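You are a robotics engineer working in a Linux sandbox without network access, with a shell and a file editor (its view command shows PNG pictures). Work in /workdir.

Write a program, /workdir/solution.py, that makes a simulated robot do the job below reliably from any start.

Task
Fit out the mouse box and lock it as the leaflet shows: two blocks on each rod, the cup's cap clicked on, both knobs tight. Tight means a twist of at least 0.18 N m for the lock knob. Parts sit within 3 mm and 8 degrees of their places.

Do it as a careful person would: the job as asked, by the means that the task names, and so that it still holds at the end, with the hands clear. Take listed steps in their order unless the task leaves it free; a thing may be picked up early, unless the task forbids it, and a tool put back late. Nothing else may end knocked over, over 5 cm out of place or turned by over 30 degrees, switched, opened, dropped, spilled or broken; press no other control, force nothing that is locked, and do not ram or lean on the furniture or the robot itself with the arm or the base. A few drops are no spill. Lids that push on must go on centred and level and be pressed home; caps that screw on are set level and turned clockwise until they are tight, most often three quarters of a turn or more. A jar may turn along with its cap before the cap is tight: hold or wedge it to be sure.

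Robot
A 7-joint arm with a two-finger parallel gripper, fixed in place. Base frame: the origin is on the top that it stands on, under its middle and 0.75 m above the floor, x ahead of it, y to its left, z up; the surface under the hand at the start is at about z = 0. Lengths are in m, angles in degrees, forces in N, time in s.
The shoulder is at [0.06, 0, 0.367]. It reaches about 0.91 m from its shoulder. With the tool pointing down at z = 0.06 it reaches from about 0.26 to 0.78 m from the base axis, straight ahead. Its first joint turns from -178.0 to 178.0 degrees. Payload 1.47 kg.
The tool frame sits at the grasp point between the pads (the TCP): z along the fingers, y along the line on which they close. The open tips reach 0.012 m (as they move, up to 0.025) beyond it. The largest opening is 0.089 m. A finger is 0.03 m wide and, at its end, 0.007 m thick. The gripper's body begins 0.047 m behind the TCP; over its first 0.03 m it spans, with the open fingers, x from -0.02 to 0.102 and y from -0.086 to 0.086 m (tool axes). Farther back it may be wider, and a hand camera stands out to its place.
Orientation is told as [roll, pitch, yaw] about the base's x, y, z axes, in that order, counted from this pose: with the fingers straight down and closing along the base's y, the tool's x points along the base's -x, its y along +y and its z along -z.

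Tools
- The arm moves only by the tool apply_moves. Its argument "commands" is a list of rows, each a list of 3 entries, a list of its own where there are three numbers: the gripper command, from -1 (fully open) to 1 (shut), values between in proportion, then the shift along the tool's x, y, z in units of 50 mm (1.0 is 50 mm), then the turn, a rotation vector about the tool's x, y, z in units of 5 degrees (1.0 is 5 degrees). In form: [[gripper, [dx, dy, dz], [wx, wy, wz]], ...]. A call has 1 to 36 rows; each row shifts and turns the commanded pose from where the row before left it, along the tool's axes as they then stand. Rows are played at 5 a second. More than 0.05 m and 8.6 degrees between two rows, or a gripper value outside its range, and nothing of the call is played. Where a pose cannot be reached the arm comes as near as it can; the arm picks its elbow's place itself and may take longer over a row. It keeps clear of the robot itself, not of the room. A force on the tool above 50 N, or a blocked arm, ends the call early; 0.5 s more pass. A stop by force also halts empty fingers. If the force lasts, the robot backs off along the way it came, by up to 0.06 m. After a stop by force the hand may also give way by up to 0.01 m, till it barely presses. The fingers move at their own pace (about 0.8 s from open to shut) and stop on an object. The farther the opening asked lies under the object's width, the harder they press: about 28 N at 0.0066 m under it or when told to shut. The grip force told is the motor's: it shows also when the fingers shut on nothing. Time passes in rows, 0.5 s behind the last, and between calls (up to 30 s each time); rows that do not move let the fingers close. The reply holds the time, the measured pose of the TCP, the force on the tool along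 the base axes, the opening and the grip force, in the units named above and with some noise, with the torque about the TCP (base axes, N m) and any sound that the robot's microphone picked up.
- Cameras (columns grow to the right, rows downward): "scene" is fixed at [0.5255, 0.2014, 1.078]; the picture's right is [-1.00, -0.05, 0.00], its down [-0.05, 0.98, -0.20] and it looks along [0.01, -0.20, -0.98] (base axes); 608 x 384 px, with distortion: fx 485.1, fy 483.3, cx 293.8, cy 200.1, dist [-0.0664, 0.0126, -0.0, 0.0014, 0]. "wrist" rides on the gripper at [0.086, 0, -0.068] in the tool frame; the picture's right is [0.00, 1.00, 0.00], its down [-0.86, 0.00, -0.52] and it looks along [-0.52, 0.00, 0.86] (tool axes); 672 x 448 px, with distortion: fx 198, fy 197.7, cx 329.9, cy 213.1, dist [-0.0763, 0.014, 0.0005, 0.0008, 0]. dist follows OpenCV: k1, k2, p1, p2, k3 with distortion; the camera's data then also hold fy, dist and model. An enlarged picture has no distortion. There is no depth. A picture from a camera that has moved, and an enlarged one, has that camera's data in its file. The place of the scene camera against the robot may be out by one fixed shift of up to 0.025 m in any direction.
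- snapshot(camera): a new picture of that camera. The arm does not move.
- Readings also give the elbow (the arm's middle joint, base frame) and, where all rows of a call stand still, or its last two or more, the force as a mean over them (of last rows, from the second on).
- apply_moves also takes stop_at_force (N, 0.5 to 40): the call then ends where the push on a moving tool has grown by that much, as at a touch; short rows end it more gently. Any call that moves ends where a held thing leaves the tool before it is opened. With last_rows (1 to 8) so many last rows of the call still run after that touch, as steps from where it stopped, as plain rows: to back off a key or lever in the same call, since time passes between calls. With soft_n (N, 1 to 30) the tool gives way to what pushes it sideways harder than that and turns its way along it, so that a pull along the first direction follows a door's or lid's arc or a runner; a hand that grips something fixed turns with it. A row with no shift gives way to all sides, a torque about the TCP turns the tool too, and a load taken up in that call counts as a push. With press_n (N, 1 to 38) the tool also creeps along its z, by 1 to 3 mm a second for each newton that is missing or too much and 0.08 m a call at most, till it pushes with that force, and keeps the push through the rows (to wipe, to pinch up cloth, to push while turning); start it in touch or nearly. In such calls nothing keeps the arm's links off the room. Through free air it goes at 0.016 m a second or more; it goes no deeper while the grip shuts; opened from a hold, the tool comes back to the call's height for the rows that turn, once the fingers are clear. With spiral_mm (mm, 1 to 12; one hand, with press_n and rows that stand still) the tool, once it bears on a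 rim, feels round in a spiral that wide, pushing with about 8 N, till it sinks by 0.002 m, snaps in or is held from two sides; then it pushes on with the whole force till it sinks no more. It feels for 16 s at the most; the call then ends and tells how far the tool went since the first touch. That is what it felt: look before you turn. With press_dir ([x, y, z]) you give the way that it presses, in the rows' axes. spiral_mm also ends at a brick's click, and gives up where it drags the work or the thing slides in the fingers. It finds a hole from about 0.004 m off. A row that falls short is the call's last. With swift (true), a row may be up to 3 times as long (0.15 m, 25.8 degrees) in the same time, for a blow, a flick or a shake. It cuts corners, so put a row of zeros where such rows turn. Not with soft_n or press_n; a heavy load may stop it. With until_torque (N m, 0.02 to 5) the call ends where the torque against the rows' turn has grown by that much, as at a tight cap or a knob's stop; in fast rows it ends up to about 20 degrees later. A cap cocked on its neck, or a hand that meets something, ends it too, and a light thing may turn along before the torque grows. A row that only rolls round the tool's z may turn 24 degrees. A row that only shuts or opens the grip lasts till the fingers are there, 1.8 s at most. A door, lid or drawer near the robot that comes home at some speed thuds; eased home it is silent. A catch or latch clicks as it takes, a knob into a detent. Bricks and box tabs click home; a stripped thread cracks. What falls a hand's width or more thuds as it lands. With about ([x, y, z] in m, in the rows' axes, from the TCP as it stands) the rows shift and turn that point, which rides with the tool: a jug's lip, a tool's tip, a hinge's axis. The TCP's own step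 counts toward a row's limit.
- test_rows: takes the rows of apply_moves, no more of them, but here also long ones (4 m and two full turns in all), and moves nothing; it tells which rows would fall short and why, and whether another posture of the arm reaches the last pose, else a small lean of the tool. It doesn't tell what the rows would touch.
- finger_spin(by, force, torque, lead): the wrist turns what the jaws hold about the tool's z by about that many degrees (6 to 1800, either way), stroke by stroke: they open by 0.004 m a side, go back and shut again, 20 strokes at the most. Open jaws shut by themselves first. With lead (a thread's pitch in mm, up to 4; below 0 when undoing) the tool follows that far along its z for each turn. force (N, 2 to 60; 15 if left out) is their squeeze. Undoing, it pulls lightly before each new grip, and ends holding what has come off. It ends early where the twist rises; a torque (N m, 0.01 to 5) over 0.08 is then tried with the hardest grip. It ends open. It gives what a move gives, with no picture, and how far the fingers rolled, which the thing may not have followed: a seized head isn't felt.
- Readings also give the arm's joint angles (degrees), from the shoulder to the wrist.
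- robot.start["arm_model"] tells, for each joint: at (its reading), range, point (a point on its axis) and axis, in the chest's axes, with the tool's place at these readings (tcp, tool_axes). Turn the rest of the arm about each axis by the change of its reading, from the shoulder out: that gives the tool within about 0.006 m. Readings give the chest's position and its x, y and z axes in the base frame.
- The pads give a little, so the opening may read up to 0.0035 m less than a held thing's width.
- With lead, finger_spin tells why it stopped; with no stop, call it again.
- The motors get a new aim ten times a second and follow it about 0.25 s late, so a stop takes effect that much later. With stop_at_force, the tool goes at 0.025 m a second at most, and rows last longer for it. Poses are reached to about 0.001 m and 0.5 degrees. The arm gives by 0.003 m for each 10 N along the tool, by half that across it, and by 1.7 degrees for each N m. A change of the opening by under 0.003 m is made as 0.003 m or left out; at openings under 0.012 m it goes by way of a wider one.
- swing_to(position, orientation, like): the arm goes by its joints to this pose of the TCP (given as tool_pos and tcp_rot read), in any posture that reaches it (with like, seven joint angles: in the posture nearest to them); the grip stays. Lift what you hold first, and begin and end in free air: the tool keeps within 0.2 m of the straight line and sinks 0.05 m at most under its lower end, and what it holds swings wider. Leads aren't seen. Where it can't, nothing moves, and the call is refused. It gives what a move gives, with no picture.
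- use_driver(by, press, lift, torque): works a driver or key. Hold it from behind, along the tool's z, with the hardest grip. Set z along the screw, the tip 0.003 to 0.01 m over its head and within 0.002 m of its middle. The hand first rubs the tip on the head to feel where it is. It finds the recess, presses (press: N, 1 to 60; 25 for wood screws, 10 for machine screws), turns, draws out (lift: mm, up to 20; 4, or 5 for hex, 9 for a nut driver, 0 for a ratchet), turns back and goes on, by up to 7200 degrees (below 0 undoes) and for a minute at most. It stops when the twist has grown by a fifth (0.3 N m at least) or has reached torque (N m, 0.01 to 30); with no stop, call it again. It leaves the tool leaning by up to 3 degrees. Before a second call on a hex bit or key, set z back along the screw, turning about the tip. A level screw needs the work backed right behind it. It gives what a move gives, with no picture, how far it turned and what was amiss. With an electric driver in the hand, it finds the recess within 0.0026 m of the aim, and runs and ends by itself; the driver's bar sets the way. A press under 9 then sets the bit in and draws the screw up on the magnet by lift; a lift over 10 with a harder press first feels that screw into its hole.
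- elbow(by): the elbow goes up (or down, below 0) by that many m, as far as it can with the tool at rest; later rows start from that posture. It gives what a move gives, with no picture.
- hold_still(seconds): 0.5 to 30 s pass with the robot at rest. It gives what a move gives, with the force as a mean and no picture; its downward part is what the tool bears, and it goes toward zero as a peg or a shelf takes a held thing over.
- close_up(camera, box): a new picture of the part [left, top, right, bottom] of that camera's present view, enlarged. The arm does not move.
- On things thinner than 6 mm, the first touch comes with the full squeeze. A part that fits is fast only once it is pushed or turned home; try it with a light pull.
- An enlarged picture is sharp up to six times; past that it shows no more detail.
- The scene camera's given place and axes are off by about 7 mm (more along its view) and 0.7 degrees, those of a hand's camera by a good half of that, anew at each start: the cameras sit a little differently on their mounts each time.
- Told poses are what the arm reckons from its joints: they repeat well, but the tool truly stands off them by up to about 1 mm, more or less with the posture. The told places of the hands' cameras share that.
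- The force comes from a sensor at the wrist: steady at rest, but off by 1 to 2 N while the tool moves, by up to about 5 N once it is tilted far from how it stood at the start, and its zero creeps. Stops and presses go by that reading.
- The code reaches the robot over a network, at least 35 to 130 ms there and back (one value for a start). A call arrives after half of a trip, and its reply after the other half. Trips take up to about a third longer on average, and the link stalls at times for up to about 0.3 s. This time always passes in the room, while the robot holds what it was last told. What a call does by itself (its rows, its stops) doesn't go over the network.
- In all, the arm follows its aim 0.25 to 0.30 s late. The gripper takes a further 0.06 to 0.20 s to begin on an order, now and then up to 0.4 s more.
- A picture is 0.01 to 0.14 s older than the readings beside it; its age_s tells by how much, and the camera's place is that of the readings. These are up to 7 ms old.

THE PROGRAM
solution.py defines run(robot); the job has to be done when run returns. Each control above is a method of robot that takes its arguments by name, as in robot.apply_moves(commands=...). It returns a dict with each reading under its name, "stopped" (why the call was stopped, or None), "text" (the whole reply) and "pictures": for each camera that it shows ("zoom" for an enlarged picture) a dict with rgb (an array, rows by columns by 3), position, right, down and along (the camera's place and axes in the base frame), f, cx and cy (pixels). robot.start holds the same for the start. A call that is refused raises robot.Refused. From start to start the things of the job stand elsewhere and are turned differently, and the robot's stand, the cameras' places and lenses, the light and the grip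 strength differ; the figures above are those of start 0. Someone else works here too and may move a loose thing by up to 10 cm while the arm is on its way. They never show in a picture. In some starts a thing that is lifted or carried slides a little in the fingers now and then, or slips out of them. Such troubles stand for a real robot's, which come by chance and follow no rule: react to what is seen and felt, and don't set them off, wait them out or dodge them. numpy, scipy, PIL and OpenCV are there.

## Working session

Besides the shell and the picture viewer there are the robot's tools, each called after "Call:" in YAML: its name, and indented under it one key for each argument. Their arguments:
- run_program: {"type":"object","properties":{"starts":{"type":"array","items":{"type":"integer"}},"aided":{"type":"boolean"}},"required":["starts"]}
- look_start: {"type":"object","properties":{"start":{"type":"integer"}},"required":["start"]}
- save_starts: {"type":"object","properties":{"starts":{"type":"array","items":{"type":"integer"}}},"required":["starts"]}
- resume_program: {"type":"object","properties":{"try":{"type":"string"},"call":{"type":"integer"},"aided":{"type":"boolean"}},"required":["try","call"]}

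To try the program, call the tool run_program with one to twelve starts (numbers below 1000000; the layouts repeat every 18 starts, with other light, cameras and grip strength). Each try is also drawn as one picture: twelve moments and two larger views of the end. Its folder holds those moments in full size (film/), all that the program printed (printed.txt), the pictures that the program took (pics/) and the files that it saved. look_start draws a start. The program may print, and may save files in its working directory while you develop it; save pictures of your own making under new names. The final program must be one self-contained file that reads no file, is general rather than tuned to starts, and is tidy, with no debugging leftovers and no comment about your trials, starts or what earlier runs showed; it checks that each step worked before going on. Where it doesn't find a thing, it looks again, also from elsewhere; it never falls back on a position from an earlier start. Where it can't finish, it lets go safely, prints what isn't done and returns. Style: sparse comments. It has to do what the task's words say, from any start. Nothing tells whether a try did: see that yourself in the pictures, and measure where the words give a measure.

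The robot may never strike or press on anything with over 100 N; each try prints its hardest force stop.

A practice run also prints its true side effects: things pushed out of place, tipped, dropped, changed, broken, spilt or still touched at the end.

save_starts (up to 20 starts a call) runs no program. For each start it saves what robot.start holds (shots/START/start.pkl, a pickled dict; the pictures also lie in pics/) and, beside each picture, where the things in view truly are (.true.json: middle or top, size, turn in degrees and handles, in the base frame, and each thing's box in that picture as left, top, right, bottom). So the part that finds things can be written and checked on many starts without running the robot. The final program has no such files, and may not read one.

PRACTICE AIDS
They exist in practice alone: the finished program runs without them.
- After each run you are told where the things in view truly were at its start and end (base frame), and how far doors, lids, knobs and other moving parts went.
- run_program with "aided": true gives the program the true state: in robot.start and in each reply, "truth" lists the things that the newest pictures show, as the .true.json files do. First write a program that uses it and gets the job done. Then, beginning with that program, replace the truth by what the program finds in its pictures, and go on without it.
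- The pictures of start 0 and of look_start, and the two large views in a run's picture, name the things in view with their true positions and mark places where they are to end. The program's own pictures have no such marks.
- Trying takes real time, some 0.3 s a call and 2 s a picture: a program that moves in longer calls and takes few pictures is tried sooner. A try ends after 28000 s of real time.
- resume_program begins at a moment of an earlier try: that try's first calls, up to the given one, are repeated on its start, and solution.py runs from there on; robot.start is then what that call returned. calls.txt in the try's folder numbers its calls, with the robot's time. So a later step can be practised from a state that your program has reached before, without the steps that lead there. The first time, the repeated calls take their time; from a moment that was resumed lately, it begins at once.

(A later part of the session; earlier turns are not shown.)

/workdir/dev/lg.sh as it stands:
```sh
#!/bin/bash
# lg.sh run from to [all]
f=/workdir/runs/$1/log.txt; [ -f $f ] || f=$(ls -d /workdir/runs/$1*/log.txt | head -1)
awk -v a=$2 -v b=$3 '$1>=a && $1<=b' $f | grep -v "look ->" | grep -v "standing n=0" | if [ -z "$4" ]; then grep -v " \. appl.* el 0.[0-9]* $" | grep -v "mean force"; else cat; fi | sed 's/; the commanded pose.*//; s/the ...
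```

```bash
cd /workdir; cat dev/src/60_job.py
```

```text
# ---------------------------------------------------------------- the job

TILES = np.array([(x, y, 0.01) for i, x in enumerate((0.29, 0.1, -0.1, -0.29)) for y in (-0.03, 0.14)[::(-1) ** i]])
SIGHT = turn(-16 * EY) @ UP  # the line of sight, in the tool frame, that the open fingers leave most room around
HOVER = 0.022
DEAREST = 28  # the highest cost of a carry
FOUND = 0.5  # the least quality of a part that is found again
SNUG, TIGHT = 0.23, 0.33  # N m: the twist that has to be felt on a knob, and that of the last nip
UPRIGHT, SIDEWAYS, UPSIDE_DOWN = (3, 0, 0), (11, 90, 90), (16, 180, 180)  # a detour's cost, the tilt when let go and when at rest
LAYINGS = {BAFFLE: [SIDEWAYS], ROD: [SIDEWAYS], BLOCK: [UPRIGHT, (4.5, 35, 0), SIDEWAYS], LID: [UPRIGHT],
           **{kind: [UPRIGHT, (4.5, tipped, 0), SIDEWAYS, UPSIDE_DOWN] for kind, tipped in ((CUP, 28), (CAP, 50), (KNOB, 15))}}


@dataclass
class Plan:
    cost: float
    part: Body
    grip: Grip
    seat: Seat
    start: Approach
    goal: Approach

    @property
    def pick(self):
        return self.start.stand(self.grip)


def overlaps(body, others):
    def meets(other):
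        distance, widths = apart(body.at, other.at), min(body.kind.size[:2]) + min(other.kind.size[:2])
        beside = distance < 0.3 * widths + 0.003 and abs(body.at[2] - other.at[2]) < 0.01
        return beside or body.kind is other.kind and distance < body.kind.size[0] / 2

    return any(map(meets, others))


def resting_in(body, kind):
    """A body of another kind on the same foot: a holder's part, or a part's holder."""
    foot = body.at - body.axis * body.kind.size[2] / 2
    return Body(kind, rigid(swing(body.axis, UP) @ body.pose[:3, :3], foot + kind.size[2] / 2 * UP))


class Job:
    def __init__(self, robot):
        self.robot, self.arm = robot, Arm(robot)
        self.box, self.bare = Body(BOX, np.eye(4)), None
        self.parts, self.fixtures, self.doubts = [], [], []
        self.held, self.in_hand, self.width = None, None, 0.0
        self.driven, self.surveyed, self.checked = set(), False, False
        self.just_found, self.lid_rest, self.misses = None, None, []

    # ---- what is known

    def seats(self):
        return [replace(seat, pose=self.box.pose @ seat.pose) for seat in leaflet()]

    def sitter(self, seat):
        return next((part for part in self.parts if part is not self.held and seat.holds(part)), None)

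    def loose(self, kind):
        seats = self.seats()
        return [part for part in self.parts if part.kind is kind and not any(seat.holds(part) for seat in seats)]

    def on_box(self, body):
        x, y, z = apply(inverse(self.box.pose), body.at)
        return abs(x) < 0.13 and abs(y) < 0.07 and z > 0.028

    def anchor(self, body):
        """What a body moves with: the box, or the bench."""
        return self.box if self.on_box(body) else Body(BOX, np.eye(4))

    def missed(self, body):
        """The tool's poses in earlier vain tries at a body that lay the same way."""
        return [tool for other, tool in self.misses if other.kind is body.kind and alike(body, other, 0.006, 12)]

    def relief(self, *without):
        bodies = [self.box, *self.fixtures, *self.parts]
        return self.bare.plus([body.cloud for body in bodies if body not in without and body is not self.held])

    def holders(self, kind):
        """Seats in the empty holders for a kind of part."""
        others = [part for part in self.parts if part is not self.held]
        return [Seat(kind, resting_in(body, kind).pose, body.kind.size[2], body.kind) for body in self.fixtures
                if body.kind is HOLDERS.get(kind) and all(apart(part.at, body.at) > 0.015 for part in others)]

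    def free_spot(self, relief):
        """The roomiest place on the board where the hand can also lean aside, and the direction to that side."""
        spots = slab(*(BOARD + np.array([1, -1, 1, -1]) * 0.035), BOARD_TOP, 0.015)
        bare = (relief.heights < BOARD_TOP + MM).astype(np.uint8)
        room = cv2.distanceTransform(bare, cv2.DIST_L2, 5).ravel()[relief.cells(spots)] * MM
        aside, leaning = unit(np.cross(UP, spots - self.arm.base[:3, 3])), np.full(len(spots), 8.0)
        for side in (aside, -aside):
            x, z = unit(side + UP), unit(side - UP)
            tools = np.array([*map(rigid, np.stack([x, np.cross(z, x), z], -1), spots + 0.01 * UP - 0.025 * z)])
            costs = self.arm.strain(tools[:, :3, 3], tools[:, :3, :3]) + crowding(tools, hand_points(0.05)[::5], relief)
            leaning = np.minimum(leaning, costs)
        best = np.argmax(room.clip(0, 0.08) - 0.008 * leaning - 0.02 * apart(spots, self.box.at))
        return spots[best], aside[best]

    # ---- moving and looking

    def route(self, goal, start=None, in_hand=None):
        """The way to a pose: high with an empty hand, low and slow with a load."""
        start = self.arm.tool if start is None else start
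        if in_hand is None:
            points = np.vstack([hand_points(gap)[::5] for gap in (FULL_GAP, 0.045, 0)])
            return self.arm.route(start, goal, self.relief(), points, 0.025, 0.06, 0.04)
        cloud = in_hand.cloud
        points = np.vstack([hand_points(0.04)[::4], in_hand.hull, cloud[::len(cloud) // 400]])
        return self.arm.route(start, goal, self.relief(), points, 0.016, 0.025, 0.02)

    def go(self, goal):
        for last in (self.held, True):
            stopped = self.arm.follow(self.route(goal, in_hand=self.in_hand))
            self.check_hold()
            error = inverse(goal) @ self.arm.tool
            there = not stopped and np.linalg.norm(error[:3, 3]) < 0.005 and np.linalg.norm(turn_vector(error[:3, :3])) < 3
            if there and (last or not self.arm.flipped):
                return self.arm.raise_elbow()
            if last:
                raise Trouble(f'the arm fell short: {stopped}')
            self.arm.unwind()

    def view(self, point, distance, half, direction=-UP):
        """Takes the empty hand to where the camera sees a point from about a direction, and looks."""
        arm, relief = self.arm, self.relief()
        if arm.flipped:
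            arm.unwind()
        angles = grid(span(-40, 40, 8), span(-24, 24, 8), range(0, 360, 15))
        R = Rotation.from_euler('yxz', angles, degrees=True).as_matrix() @ TOOL_DOWN
        at = point - R @ (distance * SIGHT + arm.camera[:3, 3])
        costs = (angle(R @ SIGHT, direction) / 10) ** 2 + (angle(R[..., 2], -UP) / 40) ** 2 + (angles[:, 1] / 20) ** 2
        costs += arm.strain(at, R)
        arm.opening = FULL_GAP
        for _ in range(8):
            i = costs.argmin()
            goal = rigid(R[i], at[i])
            goal = moved(goal, max(0, relief.shortfall(apply(goal, hand_points(FULL_GAP)), 10) + 0.012) * UP)
            if arm.reaches(self.route(goal)):
                self.go(goal)
                return arm.look(point, half)
            costs[(R * R[i]).sum((1, 2)) > 2.8] = np.inf
        raise Trouble('no viewpoint is in reach')

    def stand_over(self, point, gap, without):
        """The best upright pose with the fingertips at a point."""
        tools = np.array([rigid(turn(yaw * UP) @ TOOL_DOWN, point + tip_reach(gap) * UP) for yaw in range(0, 360, 10)])
        costs = crowding(tools, hand_points(gap), self.relief(*without)).clip(0, 5)
        return tools[np.argmin(costs + self.arm.strain(tools[:, :3, 3], tools[:, :3, :3]))]

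    # ---- finding things

    def find_box(self):
        arm, level = self.arm, Relief.level(0)
        arm.base, self.parts, self.fixtures, self.doubts = np.eye(4), [], [], []
        arm.shift(max(0.0, 0.36 - arm.tool[2, 3]) * UP, 0.04)
        height, width = self.robot.start['pictures']['scene']['rgb'].shape[:2]
        guess = spot_box(View(self.robot.close_up(camera='scene', box=[0, 0, width, height])['pictures']['zoom'], arm.base))
        sweep = [turn(bearing * UP) @ EX * 0.55 for bearing in (0, 35, -35, 70, -70)]
        for target in sweep if guess is None else [guess[:3, 3], *sweep]:
            arm.base = np.eye(4)
            at = unit(target) * np.clip(apart(target, 0) - 0.09, 0.35, 0.6) + 0.35 * UP
            arm.follow(arm.route(arm.tool, rigid(arm.rolled(at, -UP, 0), at), level, hand_points(FULL_GAP)[::20], 0, 0.32, 0.04))
            arm.raise_elbow()
            rough = spot_box(arm.look())
            if rough is not None and self.survey_box(rough):
                return
        raise Missing('the box was not found')

    def survey_box(self, rough):
        """Looks at the box from all round, which also calibrates the camera, and lays the bench frame under it."""
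        arm, views = self.arm, []
        arm.base, arm.mount[:], self.box.pose = inverse(rough), np.eye(4), np.eye(4)
        self.bare = Relief.bare(arm.base)
        for roll, lean in ((0, 0), (90, 0), (90, 30), (0, 30), (-90, 30), (-90, 0)):
            at = (0.175 if lean else 0.16) * UP
            self.go(rigid(arm.rolled(at, -UP, roll) @ turn(lean * EY), at))
            views.append(arm.look(0.07 * UP, 0.095 if roll else 0.13))
        if calibrate(self.box, views, self.bare, arm.mount) < 0.6:
            return False
        bench = rigid(turn(turn_vector(self.box.pose[:3, :3]) * UP), self.box.at)
        arm.base, self.box.pose = inverse(bench) @ arm.base, inverse(bench) @ self.box.pose
        self.bare = Relief.bare(arm.base)
        self.fixtures = [Body(STUD, self.box.pose @ rigid(at=(s * STUD_X, 0, STUD_TOP - STUD.size[2] / 2))) for s in (1, -1)]
        return True

    def track_box(self, view):
        """Measures the box in a view, which cancels the arm's own error there; what is on the box moves with it."""
        level = rigid(turn(turn_vector(self.box.pose[:3, :3]) * UP), self.box.at * [1, 1, 0])
        box, relief = Body(BOX, level), self.relief()
        quality = fit(box, [view], relief, (1.5, 1.5, 0.7), (0.1, 0.1, 0.3), (2, 1, 0.6))
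        if quality < 0.55:
            box.pose = level
            slide_to_edges(box, [view], relief, (12, 12, 0), 1.5, (-3, 0, 3))
            quality = fit(box, [view], relief, (1.5, 1.5, 0.7), (0.1, 0.1, 1), (2, 1, 0.6))
        if quality < 0.55:
            box.pose = level
            quality = home_in(box, [self.arm.look(held=self.held)], self.bare, (110, 110, 0), range(-30, 31, 3))
        if quality >= 0.55:
            change = box.pose @ inverse(self.box.pose)
            for body in [body for body in self.parts + self.fixtures if self.on_box(body) and body is not self.held] + [self.box]:
                body.pose = change @ body.pose

    def survey(self):
        """Finds the parts that stand on the board, and the holders."""
        views = [self.view(centre, 0.3, 0.14) for centre in TILES]
        for kind, count in ((LID, 1), (BAFFLE, 2), (BLOCK, 4), (CAP, 1), (KNOB, 2), (CUP, 1), (ROD_HOLDER, 2)):
            leads, doubts, relief = [], [], self.relief()

            def free(at):
                alone = relief.under(at, int(0.4 * min(kind.size[:2]) / MM) + 5 * (not kind.colour)) < BOARD_TOP + MM
                return alone & (bool(kind.colour) | (relief.under(at) > 0))

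            for centre, view in zip(TILES, views):
                search = Search(kind, [view], relief, self.parts + self.fixtures, centre, 0.15)
                R, at = search.flat()
                found = search.best(R[free(at)], at[free(at)], True, count + 1)
                leads += [(quality + search.merit(body), quality, body)
                          for quality, body in found if quality > 0.3 and free(body.at)]
            for _, quality, body in sorted(leads, key=lambda lead: -lead[0]):
                if count and len(doubts) < 6 and not overlaps(body, self.parts + self.fixtures + doubts):
                    plain = kind.colour and kind is not BAFFLE and quality > kind.sure + 0.1
                    if plain or self.verify(body) and not overlaps(body, self.parts + self.fixtures):
                        self.note(resting_in(body, ROD) if kind is ROD_HOLDER else body)
                        count -= 1
                    else:
                        doubts.append(body)
            self.doubts += doubts
        self.surveyed = True

    def verify(self, body):
        """Takes a close, slanting look at something that seemed to be there."""
        half = body.kind.size.max() / 2 + 0.03
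        view = self.view(body.top, max(0.18, 2 * half), half, self.sight_lines(body)[0])
        if body.kind is ROD_HOLDER:
            return self.refit(body, view, 3) > 0.4 and self.refit(resting_in(body, ROD), view, 0) > 0.5
        return self.refit(body, view, 15 if body.kind is BAFFLE else 3) > body.kind.sure

    def slant(self, point, heading, lean):
        """A line of sight that leans from the vertical; at heading 0 it runs toward the robot."""
        toward_base = np.degrees(np.arctan2(*(self.arm.base[1::-1, 3] - point[1::-1])))
        return turn((toward_base + heading) * UP) @ turn(-lean * EY) @ -UP

    def open_slants(self, point, headings):
        """Slanting lines of sight near some headings, turned aside where something hides the point."""
        relief, around, slants = self.relief(), disc(*point, 0.0125, 0.005), []
        options = np.array([self.slant(point, heading, 24) for heading in range(0, 360, 15)])
        costs = np.array([relief.hides(around, point - 0.19 * option).mean() for option in options])
        for heading in headings:
            slants.append(options[np.argmin(costs + angle(options, self.slant(point, heading, 24)) / 110)])
            costs += angle(options, slants[-1]) < 20
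        return slants

    def sight_lines(self, body):
        """Two good directions to see a standing body from."""
        if body.kind is not BAFFLE:
            return self.slant(body.at, 0, 15), self.slant(body.at, 120, 15)
        normal = body.pose[:3, 1] * np.sign(body.pose[:3, 1] @ (self.box.at + 0.1 * EY - body.at))
        return -UP - 0.45 * normal, 0.45 * normal - UP

    def note(self, part):
        """Keeps a part in mind, and the holder that it must be standing in."""
        self.parts.append(part)
        if part.kind is LID and part.tilt < 3 and part.at[2] < 0.01:
            self.lid_rest = part.pose
        holders = [body for body in self.fixtures if body.kind is HOLDERS.get(part.kind)]
        standing = part.kind in HOLDERS and part.tilt < 8 and part.at[2] < 0.035
        if standing and len(holders) < 2 and all(apart(part.at, body.at) > 0.015 for body in holders):
            self.fixtures.append(resting_in(part, HOLDERS[part.kind]))

    def ground(self, point):
        """Where a small part would lie under a point."""
        return np.r_[point[:2], min(self.relief().under(point, 5), FLOOR) + 0.01]

    def inspect(self, lost, point, radius, top, headings):
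        """Looks for a part near a point from three more sides; returns the best match's quality and body."""
        kind, views, relief = lost.kind, [top], self.relief()
        half = radius + kind.size.max() / 2
< truncated lines 280-440 >
...lf.just_found or np.linalg.norm(turn_vector(hover[:3, :3].T @ arm.tool[:3, :3])) > 12:
            self.go(hover)
        self.just_found = None
        arm.settle(hover)
        arm.follow(line(hover, above, 0.005) + line(above, pick.tool, 0.003), stop_at_force=8)
        short = arm.tool[2, 3] - pick.tool[2, 3]
        if short < 0.003:
            if arm.reading['stopped']:
                arm.shift(0.0012 * UP)
            arm.grip(0)
            self.held, self.width = part, width
            self.in_hand = Body(kind, inverse(arm.tool) @ part.pose)
            screened = kind is ROD and part.tilt < 3  # the fingers hide most of it, and its holder has its colour
            if -0.0036 < arm.gap - width < 0.002 and (self.look_in_hand(arm.look(part.at, half, part), False) or screened):
                arm.shift(0.016 * (part.axis if kind in (ROD, BAFFLE) and part.tilt < 35 else UP), 0.005)
                self.check_hold()
                return plan
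            self.held, self.in_hand = None, None
            arm.grip(pick.opening)
        arm.follow(line(arm.tool, above, 0.01) + [hover])
        self.misses.append((Body(kind, plan.start.poses[0]), pick.tool))
        self.lose(part, 'was not between the fingers')

    def slid_poses(self, view, axes, thin):
        """Where the held part may have slid to in the fingers, each with how unlikely that is."""
        pose, pads = self.held.pose, apply(view.tool, 0.015 * UP)
        if thin:
            slides = np.outer(range(-18, 12, 2), way_out(view.tool))
        else:
            slides = grid(range(-12, 13, 4), [0], range(-12, 13, 3)) @ axes.T
            slides = slides[np.linalg.norm(slides, axis=1) < 14.5]
        return ([(0.06 + 0.002 * abs(slide[2]) + 0.008 * apart(slide, 0), moved(pose, slide * MM)) for slide in slides]
                + [(0.28, rigid(turn(by * axes[:, 1]), pads) @ moved(pose, -pads)) for by in (-14, -7, 7, 14)])

    def look_in_hand(self, view, may_have_slid):
        """Measures the held part, which shifts as the fingers close; tells whether it was made out."""
        part, relief, side = self.held, self.relief(), view.tool[:3, 1]
        part.pose = view.tool @ self.in_hand.pose
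        if len(contours(part, view, relief)[0]) < 20:
            return True
        thin = self.width < 0.01  # then its size does not tell its distance
        sight = unit(across(part.at - view.eye, side))
        axes, best = np.c_[sight, side, np.cross(sight, side)], (-1, part.pose)
        trials = [(0, part.pose)] + (self.slid_poses(view, axes, thin) if may_have_slid else [])
        for doubt, pose in sorted(trials, key=lambda trial: trial[0]):
            if best[0] < 0.95 - doubt:
                view.held = Body(part.kind, pose)
                shift = (0.3 if thin else 1.5 if doubt else 0.7, 1, 1)
                tilt = (3, 0.5, 3) if thin and doubt else (0.5, 1, 1.5) if doubt or not may_have_slid else 0.3
                reaches = (3, 2, 1.5, 1, 0.5) if thin and doubt else (2, 1.5, 1, 0.5)
                quality = fit(view.held, [view], relief, axes * shift, view.tool[:3, :3] * tilt, reaches) - doubt
                best = max(best, (quality, view.held.pose), key=lambda result: result[0])
        view.held = part
        if best[0] < 0.65 * part.kind.sure:
            return False
        part.pose, self.in_hand.pose = best[1], inverse(view.tool) @ best[1]
        return True

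    def deliver(self, plan):
        """Carries the held part to the plan's seat, sets it in and lets go."""
        arm, part, seat = self.arm, self.held, plan.seat
        place = plan.goal.stand(plan.grip)
        lie = max(plan.goal.poses, key=lambda pose: (pose * (place.tool @ self.in_hand.pose))[:3, :3].sum())
        anchor = self.anchor(seat)
        lie = inverse(anchor.pose) @ lie

        def goal():
            return anchor.pose @ lie @ inverse(self.in_hand.pose)

        for spiral in (4, 5, 7, 7):
            self.go(moved(goal(), (seat.entry + HOVER) * UP))
            view = arm.look(apply(arm.tool, self.in_hand.at) - 0.01 * UP, part.kind.size.max() / 2 + 0.035, part)
            if not self.look_in_hand(view, True) and seat.entry:
                raise Trouble(f'the {part.kind.name} cannot be made out in the hand')
            if anchor is self.box and part.kind not in (LID, KNOB):
                self.track_box(view)
            if apart(goal()[:3, 3], arm.tool[:3, 3]) < 0.015:
                mouth = self.mouth(seat, view, apply(goal(), self.in_hand.at))
                if self.set_down(seat, moved(goal(), mouth * (seat.guide is not ROD)), mouth * (seat.guide is ROD), spiral):
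                    break
                arm.shift(max(0.0, goal()[2, 3] + seat.entry + HOVER - arm.tool[2, 3]) * UP, 0.01)
                self.check_hold()
        else:
            raise Trouble(f'the {part.kind.name} does not go in')
        self.let_go(place.opening)
        if not seat.entry:
            self.lose(part, 'was set down to be gripped anew')
        pose = anchor.pose @ lie
        self.confirm(part, moved(pose, np.clip(part.at[2] - pose[2, 3], 0.5 * seat.proud, 1.5 * seat.proud) * UP))

    def mouth(self, seat, view, centre):
        """How far the top of the seat's guide lies off the seat's middle."""
        bodies = self.parts + self.fixtures
        guide = next((body for body in bodies if body.kind is seat.guide and apart(body.at, centre) < 0.01), None)
        if guide is None:
            return np.zeros(3)
        if guide.kind in (STUD, CUP, ROD_HOLDER):
            trial = Body(guide.kind, guide.pose)
            if fit(trial, [view], self.relief(guide), (1.5, 1.5, 0.3), 0.1, (2, 1, 0.6)) > 0.5:
                guide.pose = trial.pose
        return (guide.top - centre) * [1, 1, 0]

    def set_down(self, seat, goal, offset, spiral):
        """Lowers the held part by feel, entering with an offset; tells whether it went in."""
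        arm, force = self.arm, 5 if seat.kind is ROD else 7
        above, entry, engaged = (moved(goal, offset + (seat.entry + height) * UP) for height in (0.016, 0.003, -0.004))
        deepest = moved(goal, -0.005 * UP)
        arm.settle(above, 0.01)
        self.check_hold()
        arm.follow(line(above, entry, 0.004) + line(entry, engaged, 0.002) + line(engaged, deepest, 0.003), stop_at_force=force)
        allowed = max(seat.proud + 0.0027, 0.35 * seat.entry) if seat.entry else 0.03
        early, gained, searched = arm.tool[2, 3] - goal[2, 3] - seat.entry, 1.0, False
        for _ in range(7):
            self.check_hold()
            height = arm.tool[2, 3] - goal[2, 3]
            if height <= allowed or searched and gained < 0.7 * MM:
                break
            if gained < 0.7 * MM:
                arm.bear_down([arm.tool] * 3, force + 3, spiral_mm=spiral)
                searched = True
            else:
                arm.shift(-(height + 0.005) * UP, 0.002, stop_at_force=force)
            gained = height - (arm.tool[2, 3] - goal[2, 3])
        if arm.tool[2, 3] - goal[2, 3] <= allowed:
            return True
        if seat.kind is ROD and 0.002 < abs(early) < 0.012:  # the height of the touch tells how far it is from the camera
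            sight = unit(self.in_hand.at - arm.camera[:3, 3])
            self.in_hand.pose = moved(self.in_hand.pose, sight * early / max(-arm.tool[2, :3] @ sight, 0.5))
        return False

    def let_go(self, opening):
        arm = self.arm
        self.held.pose = arm.tool @ self.in_hand.pose
        self.held, self.in_hand = None, None
        arm.grip(opening)
        clear = moved(arm.tool, 0.02 * way_out(arm.tool))
        arm.follow(line(arm.tool, clear, 0.01) + line(clear, moved(clear, 0.035 * UP), 0.02))

    def confirm(self, part, pose):
        """Checks by sight that a part sits in a pose."""
        arm, kind, at = self.arm, part.kind, pose[:3, 3]
        half, anchor = kind.size.max() / 2 + 0.035, self.anchor(part)
        part.pose, pose = pose, inverse(anchor.pose) @ pose
        if arm.tool[2, 3] > 0.125:
            arm.grip(FULL_GAP)
        for direction in (None,) * (kind is not BAFFLE) + self.sight_lines(part):
            view = arm.look(at, half) if direction is None else self.view(at, max(0.18, 2 * half), half, direction)
            if anchor is self.box and kind not in (LID, KNOB):
                self.track_box(view)
            part.pose = anchor.pose @ pose
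            if self.refit(part, view, 2) > kind.sure and apart(part.at, apply(anchor.pose, pose[:3, 3])) < 0.003:
                return
        self.lose(part, 'is not where it was put')

    def fill(self, seat):
        loose = self.loose(seat.kind)
        if not loose:
            lead = next((body for body in self.doubts if body.kind is seat.kind), seat)
            raise Lost(f'no {seat.kind.name} is in sight', seat.kind, lead.at)
        self.arm.clicked &= seat.kind is not CAP
        part = min(loose, key=lambda part: self.plan(part, seat).cost - 30 * self.on_box(part) + apart(part.at, seat.at))
        self.deliver(self.fetch(part, seat))

    def press(self, part, seat, forces):
        """Sets the closed fingertips on a part with each of some forces, and notes its height."""
        arm = self.arm
        below = [other for other in self.parts if apart(other.at, part.at) < 0.01]
        tool = self.stand_over(seat.at + part.kind.size[2] / 2 * UP, 0, below)
        self.go(moved(tool, 0.04 * UP))
        arm.grip(0)
        arm.settle(moved(tool, (seat.proud + 0.006) * UP))
        for force in forces:
            deepest = tool[:3, 3] - (0.004 + 0.0004 * force) * UP
            arm.shift(deepest - arm.tool[:3, 3], 0.002 if force > 5 else 0.001, stop_at_force=force)
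            proud = arm.tool[2, 3] - tool[2, 3]
            arm.shift(0.006 * UP)
        arm.shift(0.05 * UP)
        part.pose = moved(part.pose, seat.at + proud * UP - part.at)

    def click_on(self, cap, seat):
        self.press(cap, seat, (30, 3))
        self.confirm(cap, cap.pose)
        if not self.arm.clicked and cap.at[2] - seat.at[2] > 0.0005:
            raise Trouble('the cap did not click on')

    def tighten(self, knob, seat):
        arm = self.arm
        tool = self.stand_over(knob.top - 0.01 * UP, KNOB.size[0], [knob])
        arm.opening = KNOB.size[0] + 0.012
        self.go(moved(tool, 0.03 * UP))
        arm.settle(moved(tool, 0.02 * UP))
        arm.shift(-0.02 * UP, 0.004, stop_at_force=8)
        for _ in range(5):
            arm.reading = self.robot.finger_spin(by=1080, force=15, torque=SNUG, lead=1.0)
            if arm.reading['stopped']:
                break
        tight = 'twist' in (arm.reading['stopped'] or '')
        if tight:
            arm.reading = self.robot.finger_spin(by=40, force=15, torque=TIGHT, lead=1.0)
        arm.grip(KNOB.size[0] + 0.012)
        arm.shift(0.03 * UP)
        self.press(knob, seat, (3,))
        if not tight or knob.at[2] - seat.at[2] > 0.002:
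            self.confirm(knob, knob.pose)
            raise Trouble('the knob is not tight')

    def check_inside(self):
        """A last look at what the lid will hide."""
        view = self.view(apply(self.box.pose, 0.06 * UP), 0.2, 0.09)
        self.track_box(view)
        for part in [part for part in self.parts if self.on_box(part) and part.kind in (BAFFLE, BLOCK, CAP)]:
            covered = any(other.kind is BLOCK and apart(other.at, part.at) < 0.01 and other.at[2] > part.at[2]
                          for other in self.parts)
            if not covered and self.refit(Body(part.kind, part.pose), view, 2) < 0.45:
                self.confirm(part, part.pose)
        self.checked = True

    def open_seats(self):
        return [seat for seat in self.seats() if not self.sitter(seat) or seat.proud and self.sitter(seat) not in self.driven]

    def step(self, seat):
        part = self.sitter(seat)
        if self.arm.flipped:
            self.arm.unwind()
        if not self.surveyed:
            self.find_box()
            self.survey()
        elif part:
            (self.click_on if part.kind is CAP else self.tighten)(part, seat)
            self.driven.add(part)
        elif seat.kind is LID and not self.checked:
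            self.check_inside()
        else:
            self.fill(seat)

    def put_down(self):
        """Sets whatever the hand holds in a holder or on a free spot, or failing that on what lies below."""
        part, relief = self.held, self.relief()
        self.checked &= part.kind is not LID
        grip = Grip(inverse(self.in_hand.pose), self.width, 0.0, 0)
        goals = [(detour, stop, Approach(self.arm, part.kind, stop.pose, relief, grip.hand[None, :3, :3], stop.headings))
                 for detour, stop in self.stops(part, relief)]
        detour, stop, goal = min(goals, key=lambda goal: goal[0] + goal[2].stand(grip).cost)
        try:
            if goal.stand(grip).tool is not None:
                return self.deliver(Plan(detour, part, grip, stop, None, goal))
            self.go(moved(self.arm.tool, (stop.at - apply(self.arm.tool, self.in_hand.at)) * [1, 1, 0]))
        except Lost:
            raise
        except Trouble as trouble:
            print(trouble)
        self.arm.shift(-self.arm.tool[2, 3] * UP, 0.004, stop_at_force=5)
        self.check_hold()
        self.let_go(min(self.width + 0.012, FULL_GAP))
        self.lose(part, 'was put down')

    def recover(self, trouble):
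        """Empties the hand and finds what has been lost; tells whether the job can go on."""
        lost = None
        for _ in range(5):
            print(trouble)
            if isinstance(trouble, Missing):
                break
            lost = trouble if isinstance(trouble, Lost) else lost
            try:
                if self.held:
                    self.put_down()
                elif lost:
                    self.hunt(lost)
                return True
            except (Trouble, self.robot.Refused) as another:
                trouble = another
        return False

    def work(self):
        """Takes the leaflet's steps in turn, as long as they make headway."""
        fewest, steps = len(self.seats()) + 1, 0
        while (seats := self.open_seats()) and steps < 14:
            fewest, steps = min(fewest, len(seats)), 1 if len(seats) < fewest else steps + 1
            try:
                self.step(seats[0])
            except (Trouble, self.robot.Refused) as trouble:
                if not self.recover(trouble):
                    return

    def withdraw(self):
        arm = self.arm
        if self.held:
            arm.shift(-arm.tool[2, 3] * UP, 0.004, stop_at_force=5)
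            self.let_go(min(self.width + 0.012, FULL_GAP))
        arm.shift(max(0.0, 0.25 - arm.tool[2, 3]) * UP, 0.03)
        arm.grip(FULL_GAP)


def run(robot):
    job = Job(robot)
    job.work()
    job.withdraw()
    left = [seat.kind.name for seat in job.open_seats()]
    print('Not done: ' + ', '.join(left) if left else 'The box is fitted out and locked.')
```

```bash
cd /workdir; cat dev/trace.py dev/drop.py dev/drop2.py; cat dev/l2.sh; cat dev/rv.py
```

```text
# ======== development tracer (not part of the final program)
import resource, pickle, time, traceback, builtins
np.set_printoptions(precision=1, suppress=True, linewidth=200)
_NAMES = {'baffle': 'baffle', 'rod': 'bait rod', 'block': 'bait block', 'cup': 'lure cup', 'cap': 'vented cap', 'knob': 'lock knob', 'lid': 'box lid'}
class _T: n = 0; truth = None; job = None; views = []; f = None; depth = 0; t0 = 0; notes = []; drop = None; carries = 0; cap = 900
def _log(*a):
    builtins.print('%3d %4.0f' % (_T.n, time.process_time()), ' ' * _T.depth, *a, file=_T.f, flush=True)
def print(*a):
    _log('PRINT', *a); builtins.print('[%d]' % _T.n, *a)
class _Proxy:
    def __init__(s, r): s._r = r; s.start = r.start; s.Refused = r.Refused
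    def __getattr__(s, n):
        fn = getattr(s._r, n)
        def call(**k):
            if _T.n > _T.cap: raise RuntimeError('call cap')
            r = _inject(fn, n, k) if n == 'apply_moves' and _T.drop else fn(**k); _T.n += 1
            if n == 'close_up' and r.get('truth') is not None: t = r['truth']; _T.truth = t['things'] if isinstance(t, dict) else t
            if n == 'test_rows':
                if 'would fall short' in r: _log('test_rows', r['text'][:200].replace('\n', ' '))
            elif n != 'close_up':
                ex = [x for x in r['text'].split('\n') if x.split(':')[0] not in ('clock', 'tool_pos', 'tcp_rot', 'contact_force', 'torque', 'finger_gap', 'finger_force', 'joint angles', 'elbow', 'chest position', 'chest axes', "joints allow a turn about the tool's z of")]
                p = apply(_T.job.arm.base, r['tool_pos']) * 1e3
                _log('.', n[:5], len(k.get('commands', [])), {a: b for a, b in k.items() if a not in ('commands', 'press_dir')} or '', p, 'F', r['contact_force'], 'gap %.1f' % (r['finger_gap'] * 1e3), 'J', np.round(r['joint angles']).astype(int).tolist(), 'el %.2f' % r['elbow'][2], ex or '')
            return r
        return call
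def _inject(fn, n, k): return fn(**k)
def _err(b):
    if not _T.truth or b.kind.name not in _NAMES: return ''
    B = _T.job.arm.base; c = [(apply(B, t['centre']) - (0.010 * UP if b.kind is LID else 0), t) for t in _T.truth if t['name'] == _NAMES[b.kind.name]]
    if not c: return 'truth none'
    p, t = min(c, key=lambda c: np.linalg.norm(c[0] - b.at)); return 'err %s tilt %s' % ((b.at - p) * 1e3, t.get('tilt'))
def _b(b): return '%s %s tilt %.1f %s' % (b.kind.name, b.at * 1e3, b.tilt, _err(b))
def _wrap(cls, name, before=None, after=None):
    fn = getattr(cls, name)
    def w(s, *a, **k):
        if before: _log(name, before(s, *a, **k)); _T.depth += 1
        try: r = fn(s, *a, **k)
        finally: _T.depth -= bool(before)
        if after: _log(name, '->', after(s, r, *a, **k))
        return r
    setattr(cls, name, w)
def _look(s, v, *a, **k):
    j = _T.job
    _T.views.append(dict(n=_T.n, base=s.base.copy(), mount=s.mount.copy(), tool=v.tool, gap=v.gap, truth=_T.truth, box=j.box.pose, caller=[f.name for f in traceback.extract_stack()[-9:] if f.name not in ('w', '_look', '<lambda>')],
                         parts=[(b.kind.name, b.pose.copy(), b is j.held) for b in j.parts + j.fixtures], in_hand=j.in_hand.pose.copy() if j.in_hand else None))
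    pickle.dump(_T.views, open('views.pkl', 'wb')); return 'pic %d f %.0f' % (_T.n, v.f)
_wrap(Arm, 'look', None, _look)
_wrap(Job, 'survey_box', lambda s, r: r[:3, 3], lambda s, r, *a: '%s base %s yaw %.2f tilt %s mount %s %s' % (r, inverse(s.arm.base)[:3, 3] * 1e3, -turn_vector(s.arm.base[:3, :3])[2], turn_vector(s.box.pose[:3, :3]) * 10, s.arm.mount[:3, 3] * 1e3, turn_vector(s.arm.mount[:3, :3])))
_wrap(Job, 'track_box', None, lambda s, r, v: '%s %.2f q %.2f' % (s.box.at * 1e3, turn_vector(s.box.pose[:3, :3])[2], match(s.box, [v], s.relief())))
_wrap(Search, 'best', None, lambda s, r, R, at, up, c: '%s %s n=%d ' % (s.kind.name, 'standing' if up else 'fallen', len(at)) + '; '.join('%.2f %s t%.0f' % (q, (b.at * 1e3).round(), b.tilt) for q, b in r[:6]))
_wrap(Job, 'press', None, lambda s, r, b, seat, f: '%s proud %.1f' % (r, (b.at[2] - seat.at[2]) * 1e3))
_wrap(Job, 'verify', None, lambda s, r, b: r)
_wrap(Job, 'note', None, lambda s, r, b: _b(b))
_wrap(Job, 'refit', None, lambda s, r, b, *a: '%.2f %s' % (r, _b(b)))
_wrap(Job, 'look_in_hand', None, lambda s, r, v, j: '%s %.2f hand %s axis %s %s' % (r, match(s.held, [v], s.relief()), s.in_hand.at * 1e3, s.in_hand.pose[:3, 2] * 57.3, _b(s.held)))
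_wrap(Job, 'reachable', None, lambda s, p, *a: 'cost %.1f to %s w %.0f in hand %s lean %.0f open %.0f/%.0f' % (p.cost, p.seat.at * 1e3, p.grip.width * 1e3, inverse(p.grip.hand)[:3, 3] * 1e3, angle(p.pick.tool[:3, 2], -UP), p.pick.opening * 1e3, p.goal.stand(p.grip).opening * 1e3))
_wrap(Job, 'mouth', None, lambda s, r, *a: r * 1e3)
_wrap(Job, 'set_down', lambda s, seat, g, o, sp: g[:3, 3] * 1e3, lambda s, r, seat, g, o, sp: '%s off %s' % (r, (s.arm.tool[:3, 3] - g[:3, 3]) * 1e3))
_wrap(Job, 'drag', lambda s, b: _b(b), lambda s, r, b: b.at * 1e3)
for _n in ('fetch', 'confirm', 'click_on', 'tighten'): _wrap(Job, _n, lambda s, b, *a: _b(b))
_wrap(Job, 'deliver', lambda s, p: p.part.kind.name)
_wrap(Job, 'hunt', lambda s, l: (l.kind.name, l.near * 1e3), lambda s, r, l: _b(s.parts[-1]))
_wrap(Job, 'inspect', lambda s, k, p, r, top, h: (k.kind.name, p * 1e3, r), lambda s, r, *a: r[1] and '%.2f %s' % (r[0], _b(r[1])))
for _n in ('survey', 'check_inside', 'put_down'): _wrap(Job, _n, lambda s: '')
_init = Job.__init__
def _new(s, robot): _T.job = s; _init(s, robot)
Job.__init__ = _new
_run = run
def run(robot):
    _T.f = open('log.txt', 'w')
    try: _run(_Proxy(robot))
    except Exception: _log(traceback.format_exc()); builtins.print(traceback.format_exc()[-700:])
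    builtins.print('calls', _T.n, 'pics', len(_T.views), 'cpu %.0f' % time.process_time(), 'rss', resource.getrusage(resource.RUSAGE_SELF).ru_maxrss // 1024)


# ======== drop injector (development only)
_DROP = dict(baffle=0.5, rod=0.7, block=0.3, cup=0.6, cap=0.6, lid=0.3, knob=0.5)
_T.cap = 1700; _T.rng = None; _T.done = set(); _T.skip = set()
def _key(seat): return seat.kind.name, int(round(seat.at[0] / 0.06)), int(round(seat.at[2] / 0.016 - 0.2)) * (seat.kind is BLOCK)
def _inject(fn, n, k):
    if 'go' not in [f.name for f in traceback.extract_stack()[-7:]] or not _T.job.held: return fn(**k)
    rows = k['commands']; f = _T.drop; _T.drop = None
    i = int(f * len(rows)); o = float(np.clip(1 - 2 * (_T.job.width + 0.016) / FULL_GAP, -1, 1)); z = [[0, 0, 0], [0, 0, 0]]
    rows = rows[:i] + [[o, *r[1:]] for r in (rows[i:] + [[0, *z]] * 3)[:3]] + [[1.0, *z]] * 4
    _log('INJECT', _T.job.held.kind.name, '%.2f' % f); builtins.print('[%d] INJECT %s %.2f' % (_T.n, _T.job.held.kind.name, f))
    if len(rows) > 36: fn(commands=rows[:-8]); _T.n += 1; rows = rows[-8:]
    r = fn(commands=rows); r['stopped'] = 'left the tool'; return r
_deliver = Job.deliver
def _dl(s, plan):
    if _T.rng is None: _T.rng = np.random.default_rng(int(s.robot.start['pictures']['wrist']['rgb'].astype(np.int64).sum()))
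    key = _key(plan.seat)
    if s.on_box(plan.seat) and key not in _T.done:
        _T.done.add(key)
        if _T.rng.random() < _DROP.get(plan.part.kind.name, 0): _T.drop = float(max(_T.rng.uniform(0.05, 1), _T.rng.uniform(-0.5, 1)))
    return _deliver(s, plan)
Job.deliver = _dl
_open = Job.open_seats
Job.open_seats = lambda s: [seat for seat in _open(s) if _key(seat) not in _T.skip]
def _work(self):
    self.find_box(); self.survey()
    last, steps = None, 0
    while (seats := self.open_seats()):
        steps = steps + 1 if last == _key(seats[0]) else 1; last = _key(seats[0]); ok = steps < 12
        if ok:
            try: self.step(seats[0])
            except (Trouble, self.robot.Refused) as trouble: ok = self.recover(trouble)
        if not ok:
            print('GIVEN UP', last); _T.skip.add(last)
            if last[0] in ('rod', 'block'): _T.skip |= {_key(s) for s in self.seats() if s.kind is BLOCK and _key(s)[1] == last[1]}
            if last[0] == 'cup': _T.skip.add(('cap', 0, 0))
            if last[0] == 'lid' or self.held: return
            self.checked = True
Job.work = _work

_DROP = dict(baffle=0.8, rod=1.0)
_T.cap = 900
_open2 = Job.open_seats
Job.open_seats = lambda s: [seat for seat in _open2(s) if seat.kind in (BAFFLE, ROD)]
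_inj0 = _inject
def _inject(fn, n, k):
    if 'go' in [f.name for f in traceback.extract_stack()[-6:]] and _T.job.held:
        _T.drop = min(0.98, (_T.rng.integers(1, 12) + 0.1) / len(k['commands']))
    else: return fn(**k)
    return _inj0(fn, n, k)
#!/bin/bash
W=${W:-175} /workdir/dev/lg.sh "$@" | grep -v "best ->\|inspect \|note ->\|mouth ->\|track_box" | sed 's/ J \[[^]]*\] el 0.[0-9]*//; s/^\( *[0-9]*\) *[0-9]* /\1 /'
import sys; sys.path.insert(0,'/workdir/dev')
from lib import *; import pic,pickle,glob,time
np.set_printoptions(precision=2,suppress=True,linewidth=170)
KINDS={k.name:k for k in (BAFFLE,ROD,BLOCK,CUP,CAP,KNOB,LID,STUD,ROD_HOLDER,BAFFLE_HOLDER)}
NAMES={'baffle':BAFFLE,'bait rod':ROD,'bait block':BLOCK,'lure cup':CUP,'vented cap':CAP,'lock knob':KNOB,'box lid':LID}
class Run:
    def __init__(s,d):
        s.d=d if d.startswith('/') else '/workdir/runs/'+d; s.V={v['n']:v for v in pickle.load(open(s.d+'/views.pkl','rb'))}
        fs=[f for f in sorted(glob.glob(s.d+'/pics/*_zoom.png'),key=lambda f:int(f.split('/')[-1].split('_')[0]))]; fs=fs[1:1+len(s.V)]
        for v,f in zip(s.V.values(),fs): v['file']=f
        s._bare=None
    def view(s,n):
        m=s.V[n]; v=View(pic.load(m['file']),m['base'],m['mount'],m['tool'],m['gap']); return v
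    def bodies(s,n): return [Body(KINDS[k],p.copy()) for k,p,h in s.V[n]['parts'] if not h]
    def held(s,n):
        m=s.V[n]; return next((Body(KINDS[k],m['tool']@m['in_hand']) for k,p,h in m['parts'] if h),None)
    def bare(s,n):
        if s._bare is None: s._bare=Relief.bare(list(s.V.values())[-1]['base'])
        return s._bare
    def relief(s,n,bodies=None): return s.bare(n).plus([Body(BOX,s.V[n]['box']).cloud]+[b.cloud for b in (s.bodies(n) if bodies is None else bodies)])
    def truth(s,n,kind=None):
        m=s.V[n]; return [(NAMES[t['name']],apply(m['base'],t['centre'])-(.01*UP if t['name']=='box lid' else 0),t) for t in m['truth'] or [] if t['name'] in NAMES and kind in (None,NAMES[t['name']])]
    def by(s,name): return [n for n,v in s.V.items() if name in v['caller'][-2:]]
def draw(v,bodies=(),relief=None,gam=.7,sc=1):
    im=cv2.resize((255*(v.rgb[:,:,::-1]/255.)**gam).astype(np.uint8),None,fx=sc,fy=sc,interpolation=cv2.INTER_CUBIC)
    for b in bodies:
        if b.kind.marks is None: continue
        P,_,rim=contours(b,v,relief or Relief(np.zeros(Relief.SHAPE,np.float32)-1))
        for u,r in zip(v.project(P),rim): cv2.circle(im,tuple(np.round((u+.5)*sc-.5).astype(int).tolist()),1,(255,0,255) if r else (0,255,255),-1)
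    return im
def hits(v,b,rel,sc=2,w=300,h=900,gam=.7):
    im=draw(v,sc=sc,gam=gam); P,_,rim=contours(b,v,rel); Q,N,c=trace(b,v,rel,MM); ok=abs((N*(Q-v.eye)).sum(1))<max(.4*MM,1/v.scale(b.at))
    for pts,col in ((P,(0,0,255)),(Q[ok],(0,255,0))):
        for u in v.project(pts): cv2.circle(im,tuple(np.round((u+.5)*sc-.5).astype(int).tolist()),2,col,-1)
    u=(v.project(b.hull).max(0)+v.project(b.hull).min(0))/2*sc; im=np.pad(im,((900,900),(900,900),(0,0)))
    return im[int(u[1])+900-h//2:int(u[1])+900+h//2,int(u[0])+900-w//2:int(u[0])+900+w//2]
def sheet(ims,cols=3,w=560,out='/workdir/dev/out/a.png',labels=None):
    h=int(w*ims[0].shape[0]/ims[0].shape[1]); ims=[cv2.resize(i,(w,h),interpolation=cv2.INTER_AREA) for i in ims]
    for i,l in zip(ims,labels or []): cv2.putText(i,str(l),(5,20),0,.6,(0,255,0),2)
    ims+=[ims[0]*0]*(-len(ims)%cols); cv2.imwrite(out,np.vstack([np.hstack(ims[i:i+cols]) for i in range(0,len(ims),cols)]))
if __name__=='__main__':
    r=Run(sys.argv[1]); ns=[int(a) for a in sys.argv[2:] if a.isdigit()]
    sheet([draw(r.view(n),(r.bodies(n)+[b for b in [r.held(n)] if b])*('plain' not in sys.argv)) for n in ns],min(3,len(ns)),labels=ns)
```

```bash
cd /workdir; sed -n 272,445p dev/src/60_job.py
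```

```text
    def ground(self, point):
        """Where a small part would lie under a point."""
        return np.r_[point[:2], min(self.relief().under(point, 5), FLOOR) + 0.01]

    def inspect(self, lost, point, radius, top, headings):
        """Looks for a part near a point from three more sides; returns the best match's quality and body."""
        kind, views, relief = lost.kind, [top], self.relief()
        half = radius + kind.size.max() / 2
        for direction in self.open_slants(point, headings):
            with contextlib.suppress(Trouble):
                views.append(self.view(point, max(0.19, 2 * half), half, direction))
        if len(views) < 3:
            return 0, None
        known = [part for part in self.parts if part.kind is kind]
        seats = [seat for seat in self.seats() + self.holders(kind)
                 if seat.kind is kind and apart(seat.at, point) < half and not self.sitter(seat)]
        found = Search(kind, views, relief, self.parts + self.fixtures, point, radius).anyhow(seats)
        stacked = [Body(kind, seat.pose) for seat in seats if any(apart(part.at, seat.at) < 0.01 for part in known)]
        found += [(fit(body, views, relief, (0.5, 0.5, 0.1), 0.1, (2, 1, 0.6)) - 0.07, body) for body in stacked]
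        found = [lead for lead in found if not any(alike(lead[1], part, 0.01, 20) for part in known)]
        return max(found, key=lambda lead: lead[0] + 0.06 * lead[1].axis @ lost.axis, default=(0, None))

    def make_out(self, lost, point, radius, top):
        """The part if it is near a point, else None. A doubtful match gets a closer look from other sides."""
        quality, body = self.inspect(lost, point, radius, top, (-60, 180, 60))
        if abs(quality - FOUND) < 0.11:
            second, other = self.inspect(lost, body.at, 0.025, top, (120, 0, -120))
            if second > FOUND + 0.11:
                return other
            quality = (quality + second) / 2 if other and apart(other.at, body.at) < 0.01 else 0
        return body if quality > FOUND else None

    def sightings(self, lost):
        """Yields what looks like a lost part: close by first, then in the box and all over the board."""
        places = [(apply(self.box.pose, side * 0.055 * EX), 0.09, 0.085) for side in (1, -1)]
        places = sorted(places + [(tile, 0.14, 0) for tile in TILES], key=lambda place: apart(place[0], lost.near))
        tried = []
        for centre, radius, closely in [(lost.near, 0.14, 0.06), *places]:
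            centre = self.ground(centre)
            try:
                top = self.view(centre, np.clip(2.1 * radius, 0.2, 0.36), radius + 0.01)
            except Trouble:
                continue
            found = Search(lost.kind, [top], self.relief(), self.parts + self.fixtures, centre, radius).anyhow()
            leads = [(body.at, 0.045) for quality, body in found if quality > 0.3 and on_board(body.at - 0.02 * EY, 0.045)]
            for point, reach in leads[:3] + [(centre, closely)] * bool(closely):
                if point is centre or all(apart(point, other) > 0.02 for other in tried):
                    tried.append(point)
                    if body := self.make_out(lost, self.ground(point) if point[2] < 0.06 else point, reach, top):
                        yield body

    def hunt(self, lost):
        """Finds a part that is not where it was. A colourless match that was missed twice is the last resort."""
        doubtful = None
        for body in self.sightings(lost):
            if body.kind.colour or len(self.missed(body)) < 2:
                break
            doubtful = doubtful or body
        else:
            body = doubtful
        if body is None:
            raise Missing(f'the {lost.kind.name} was not found')
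        self.just_found = body
        self.note(body)

    def refit(self, part, view, reach):
        """Corrects a resting part's pose from a view; returns how well it matches."""
        relief = self.relief(part)
        slide_to_edges(part, [view], relief, (reach, reach, 0), 1.2, (-3, 0, 3) if not part.kind.round else (0,))
        sway = {ROD: 1.0, BAFFLE: 0.2}.get(part.kind, 0.1)
        return fit(part, [view], relief, *(((3, 3, 0.5), (sway, sway, 2)) if part.tilt < 3 else ((1, 1, 0.3), 1)))

    # ---- planning a carry

    def plan(self, part, seat):
        """The cheapest carry to the seat, or else to a place where the part can be gripped anew."""
        relief, (grips, ways) = self.relief(part), grips_of(part.kind)
        start = Approach(self.arm, part.kind, part.pose, relief, ways)
        for tool in self.missed(part):
            start.rule_out(tool, ways)
        best = Plan(DEAREST, part, None, None, start, None)
        for detour, stop in [(0, seat), *self.stops(part, relief)]:
            if detour < best.cost:
                goal = Approach(self.arm, part.kind, stop.pose, relief, ways, stop.headings)
                cost, grip = best_grip(grips, start, goal, best.cost - detour)
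                if grip:
                    best = Plan(cost + detour, part, grip, stop, start, goal)
        return best

    def stops(self, part, relief):
        """Other ways for a part to rest off the box, each with the cost of the detour. Set down tipped, it falls upright."""
        kind, held, (spot, aside) = part.kind, part is self.held, self.free_spot(relief)
        if kind is LID and self.lid_rest is not None:
            return [(3, Seat(LID, self.lid_rest, headings=(0, 180)))] * int(held or apart(self.lid_rest[:3, 3], part.at) > 0.05)
        stops = [(3, holder) for holder in self.holders(kind) if held or apart(holder.at, part.at) > 0.02 or part.tilt > 10]
        for detour, tilt, settled in LAYINGS[kind]:
            R = swing(EY, aside) @ turn(tilt * EX)
            similar = abs(settled - part.tilt) < 20 and (tilt != 90 or abs(part.axis @ aside) > 0.9)
            if held or apart(spot, part.at) > 0.05 or not similar:
                headings = (-15, 0, 15, 165, 180, 195) if tilt == 90 else (0,) if kind.round and not tilt else range(0, 360, 15)
                stops.append((detour, Seat(kind, rigid(R, spot - (kind.hull @ R[2]).min() * UP), headings=headings)))
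        return stops

    def reachable(self, plan):
        """Has the arm test a plan, and changes the plan till it passes."""
        grips, ways = grips_of(plan.part.kind)
        for _ in range(8):
            if plan.grip is None:
                break
            pick, place = plan.pick.tool, plan.goal.stand(plan.grip).tool
            there = self.route(pick)
            if self.arm.reaches(there + self.route(place, pick, Body(plan.part.kind, inverse(plan.grip.hand)))):
                return plan
            if self.arm.reaches(there):
                plan.goal.rule_out(place, ways)
            else:
                plan.start.rule_out(pick, ways)
            plan.grip = best_grip(grips, plan.start, plan.goal, DEAREST)[1]
        if plan.part is self.just_found:
            self.drag(plan.part)
        self.lose(plan.part, 'could not be gripped where it lay')

    def drag(self, part):
        """Slides a part that is hemmed in to a better place, under the closed fingertips."""
        arm = self.arm
        for tool, change in plan_drags(arm, part, self.relief(part))[5 * len(self.missed(part)):][:12]:
            above = moved(tool, 0.06 * UP)
            if arm.reaches(self.route(above) + [tool] + line(tool, change @ tool, 0.02)):
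                arm.opening = 0
                self.go(above)
                arm.settle(moved(tool, 0.012 * UP))
                arm.shift(-0.024 * UP, 0.002, stop_at_force=3)
                arm.bear_down([arm.tool] * 3, 3.5)
                arm.bear_down(line(arm.tool, change @ arm.tool, 0.003, 4), 3.5, stop_at_force=12)
                arm.shift(0.07 * UP)
                self.misses.append((Body(part.kind, part.pose), tool))
                part.pose = change @ part.pose
                return

    # ---- handling

    def check_hold(self):
        if self.held and (self.arm.gap < self.width - 0.0036 or 'left the tool' in (self.arm.reading['stopped'] or '')):
            part, self.held, self.in_hand = self.held, None, None
            self.parts.remove(part)
            raise Lost(f'the {part.kind.name} slipped out', part.kind, self.arm.tool[:3, 3])

    def lose(self, part, why):
        self.parts.remove(part)
        raise Lost(f'the {part.kind.name} {why}', part.kind, part.at, part.axis * (not part.kind.either_way_up))

    def fetch(self, part, seat):
        """Picks a part up; returns the plan that its grip was chosen for."""
        arm, kind, half = self.arm, part.kind, part.kind.size.max() / 2 + 0.02
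        plan = self.reachable(self.plan(part, seat))
        for _ in range(0 if part is self.just_found else 3):
            pick, before = plan.pick, part.pose
            arm.opening = max(pick.opening, 0.04)
            self.go(moved(pick.tool, (0.09 if kind is LID else 0.05) * UP))
            if self.refit(part, arm.look(part.at, half), 7) < (kind.sure if part.tilt < 3 else FOUND):
                self.lose(part, 'is not where it was')
            plan = self.reachable(self.plan(part, seat))
            if np.linalg.norm(part.at - before[:3, 3]) < 0.008 and angle(plan.pick.tool[:3, 2], pick.tool[:3, 2]) < 20:
                break
        pick, width = plan.pick, plan.grip.width
        above = moved(pick.tool, 0.02 * way_out(pick.tool))
        arm.opening = pick.opening
        hover = moved(above, 0.025 * UP)
        if part is self.just_found or np.linalg.norm(turn_vector(hover[:3, :3].T @ arm.tool[:3, :3])) > 12:
            self.go(hover)
        self.just_found = None
        arm.settle(hover)
        arm.follow(line(hover, above, 0.005) + line(above, pick.tool, 0.003), stop_at_force=8)
        short = arm.tool[2, 3] - pick.tool[2, 3]
```

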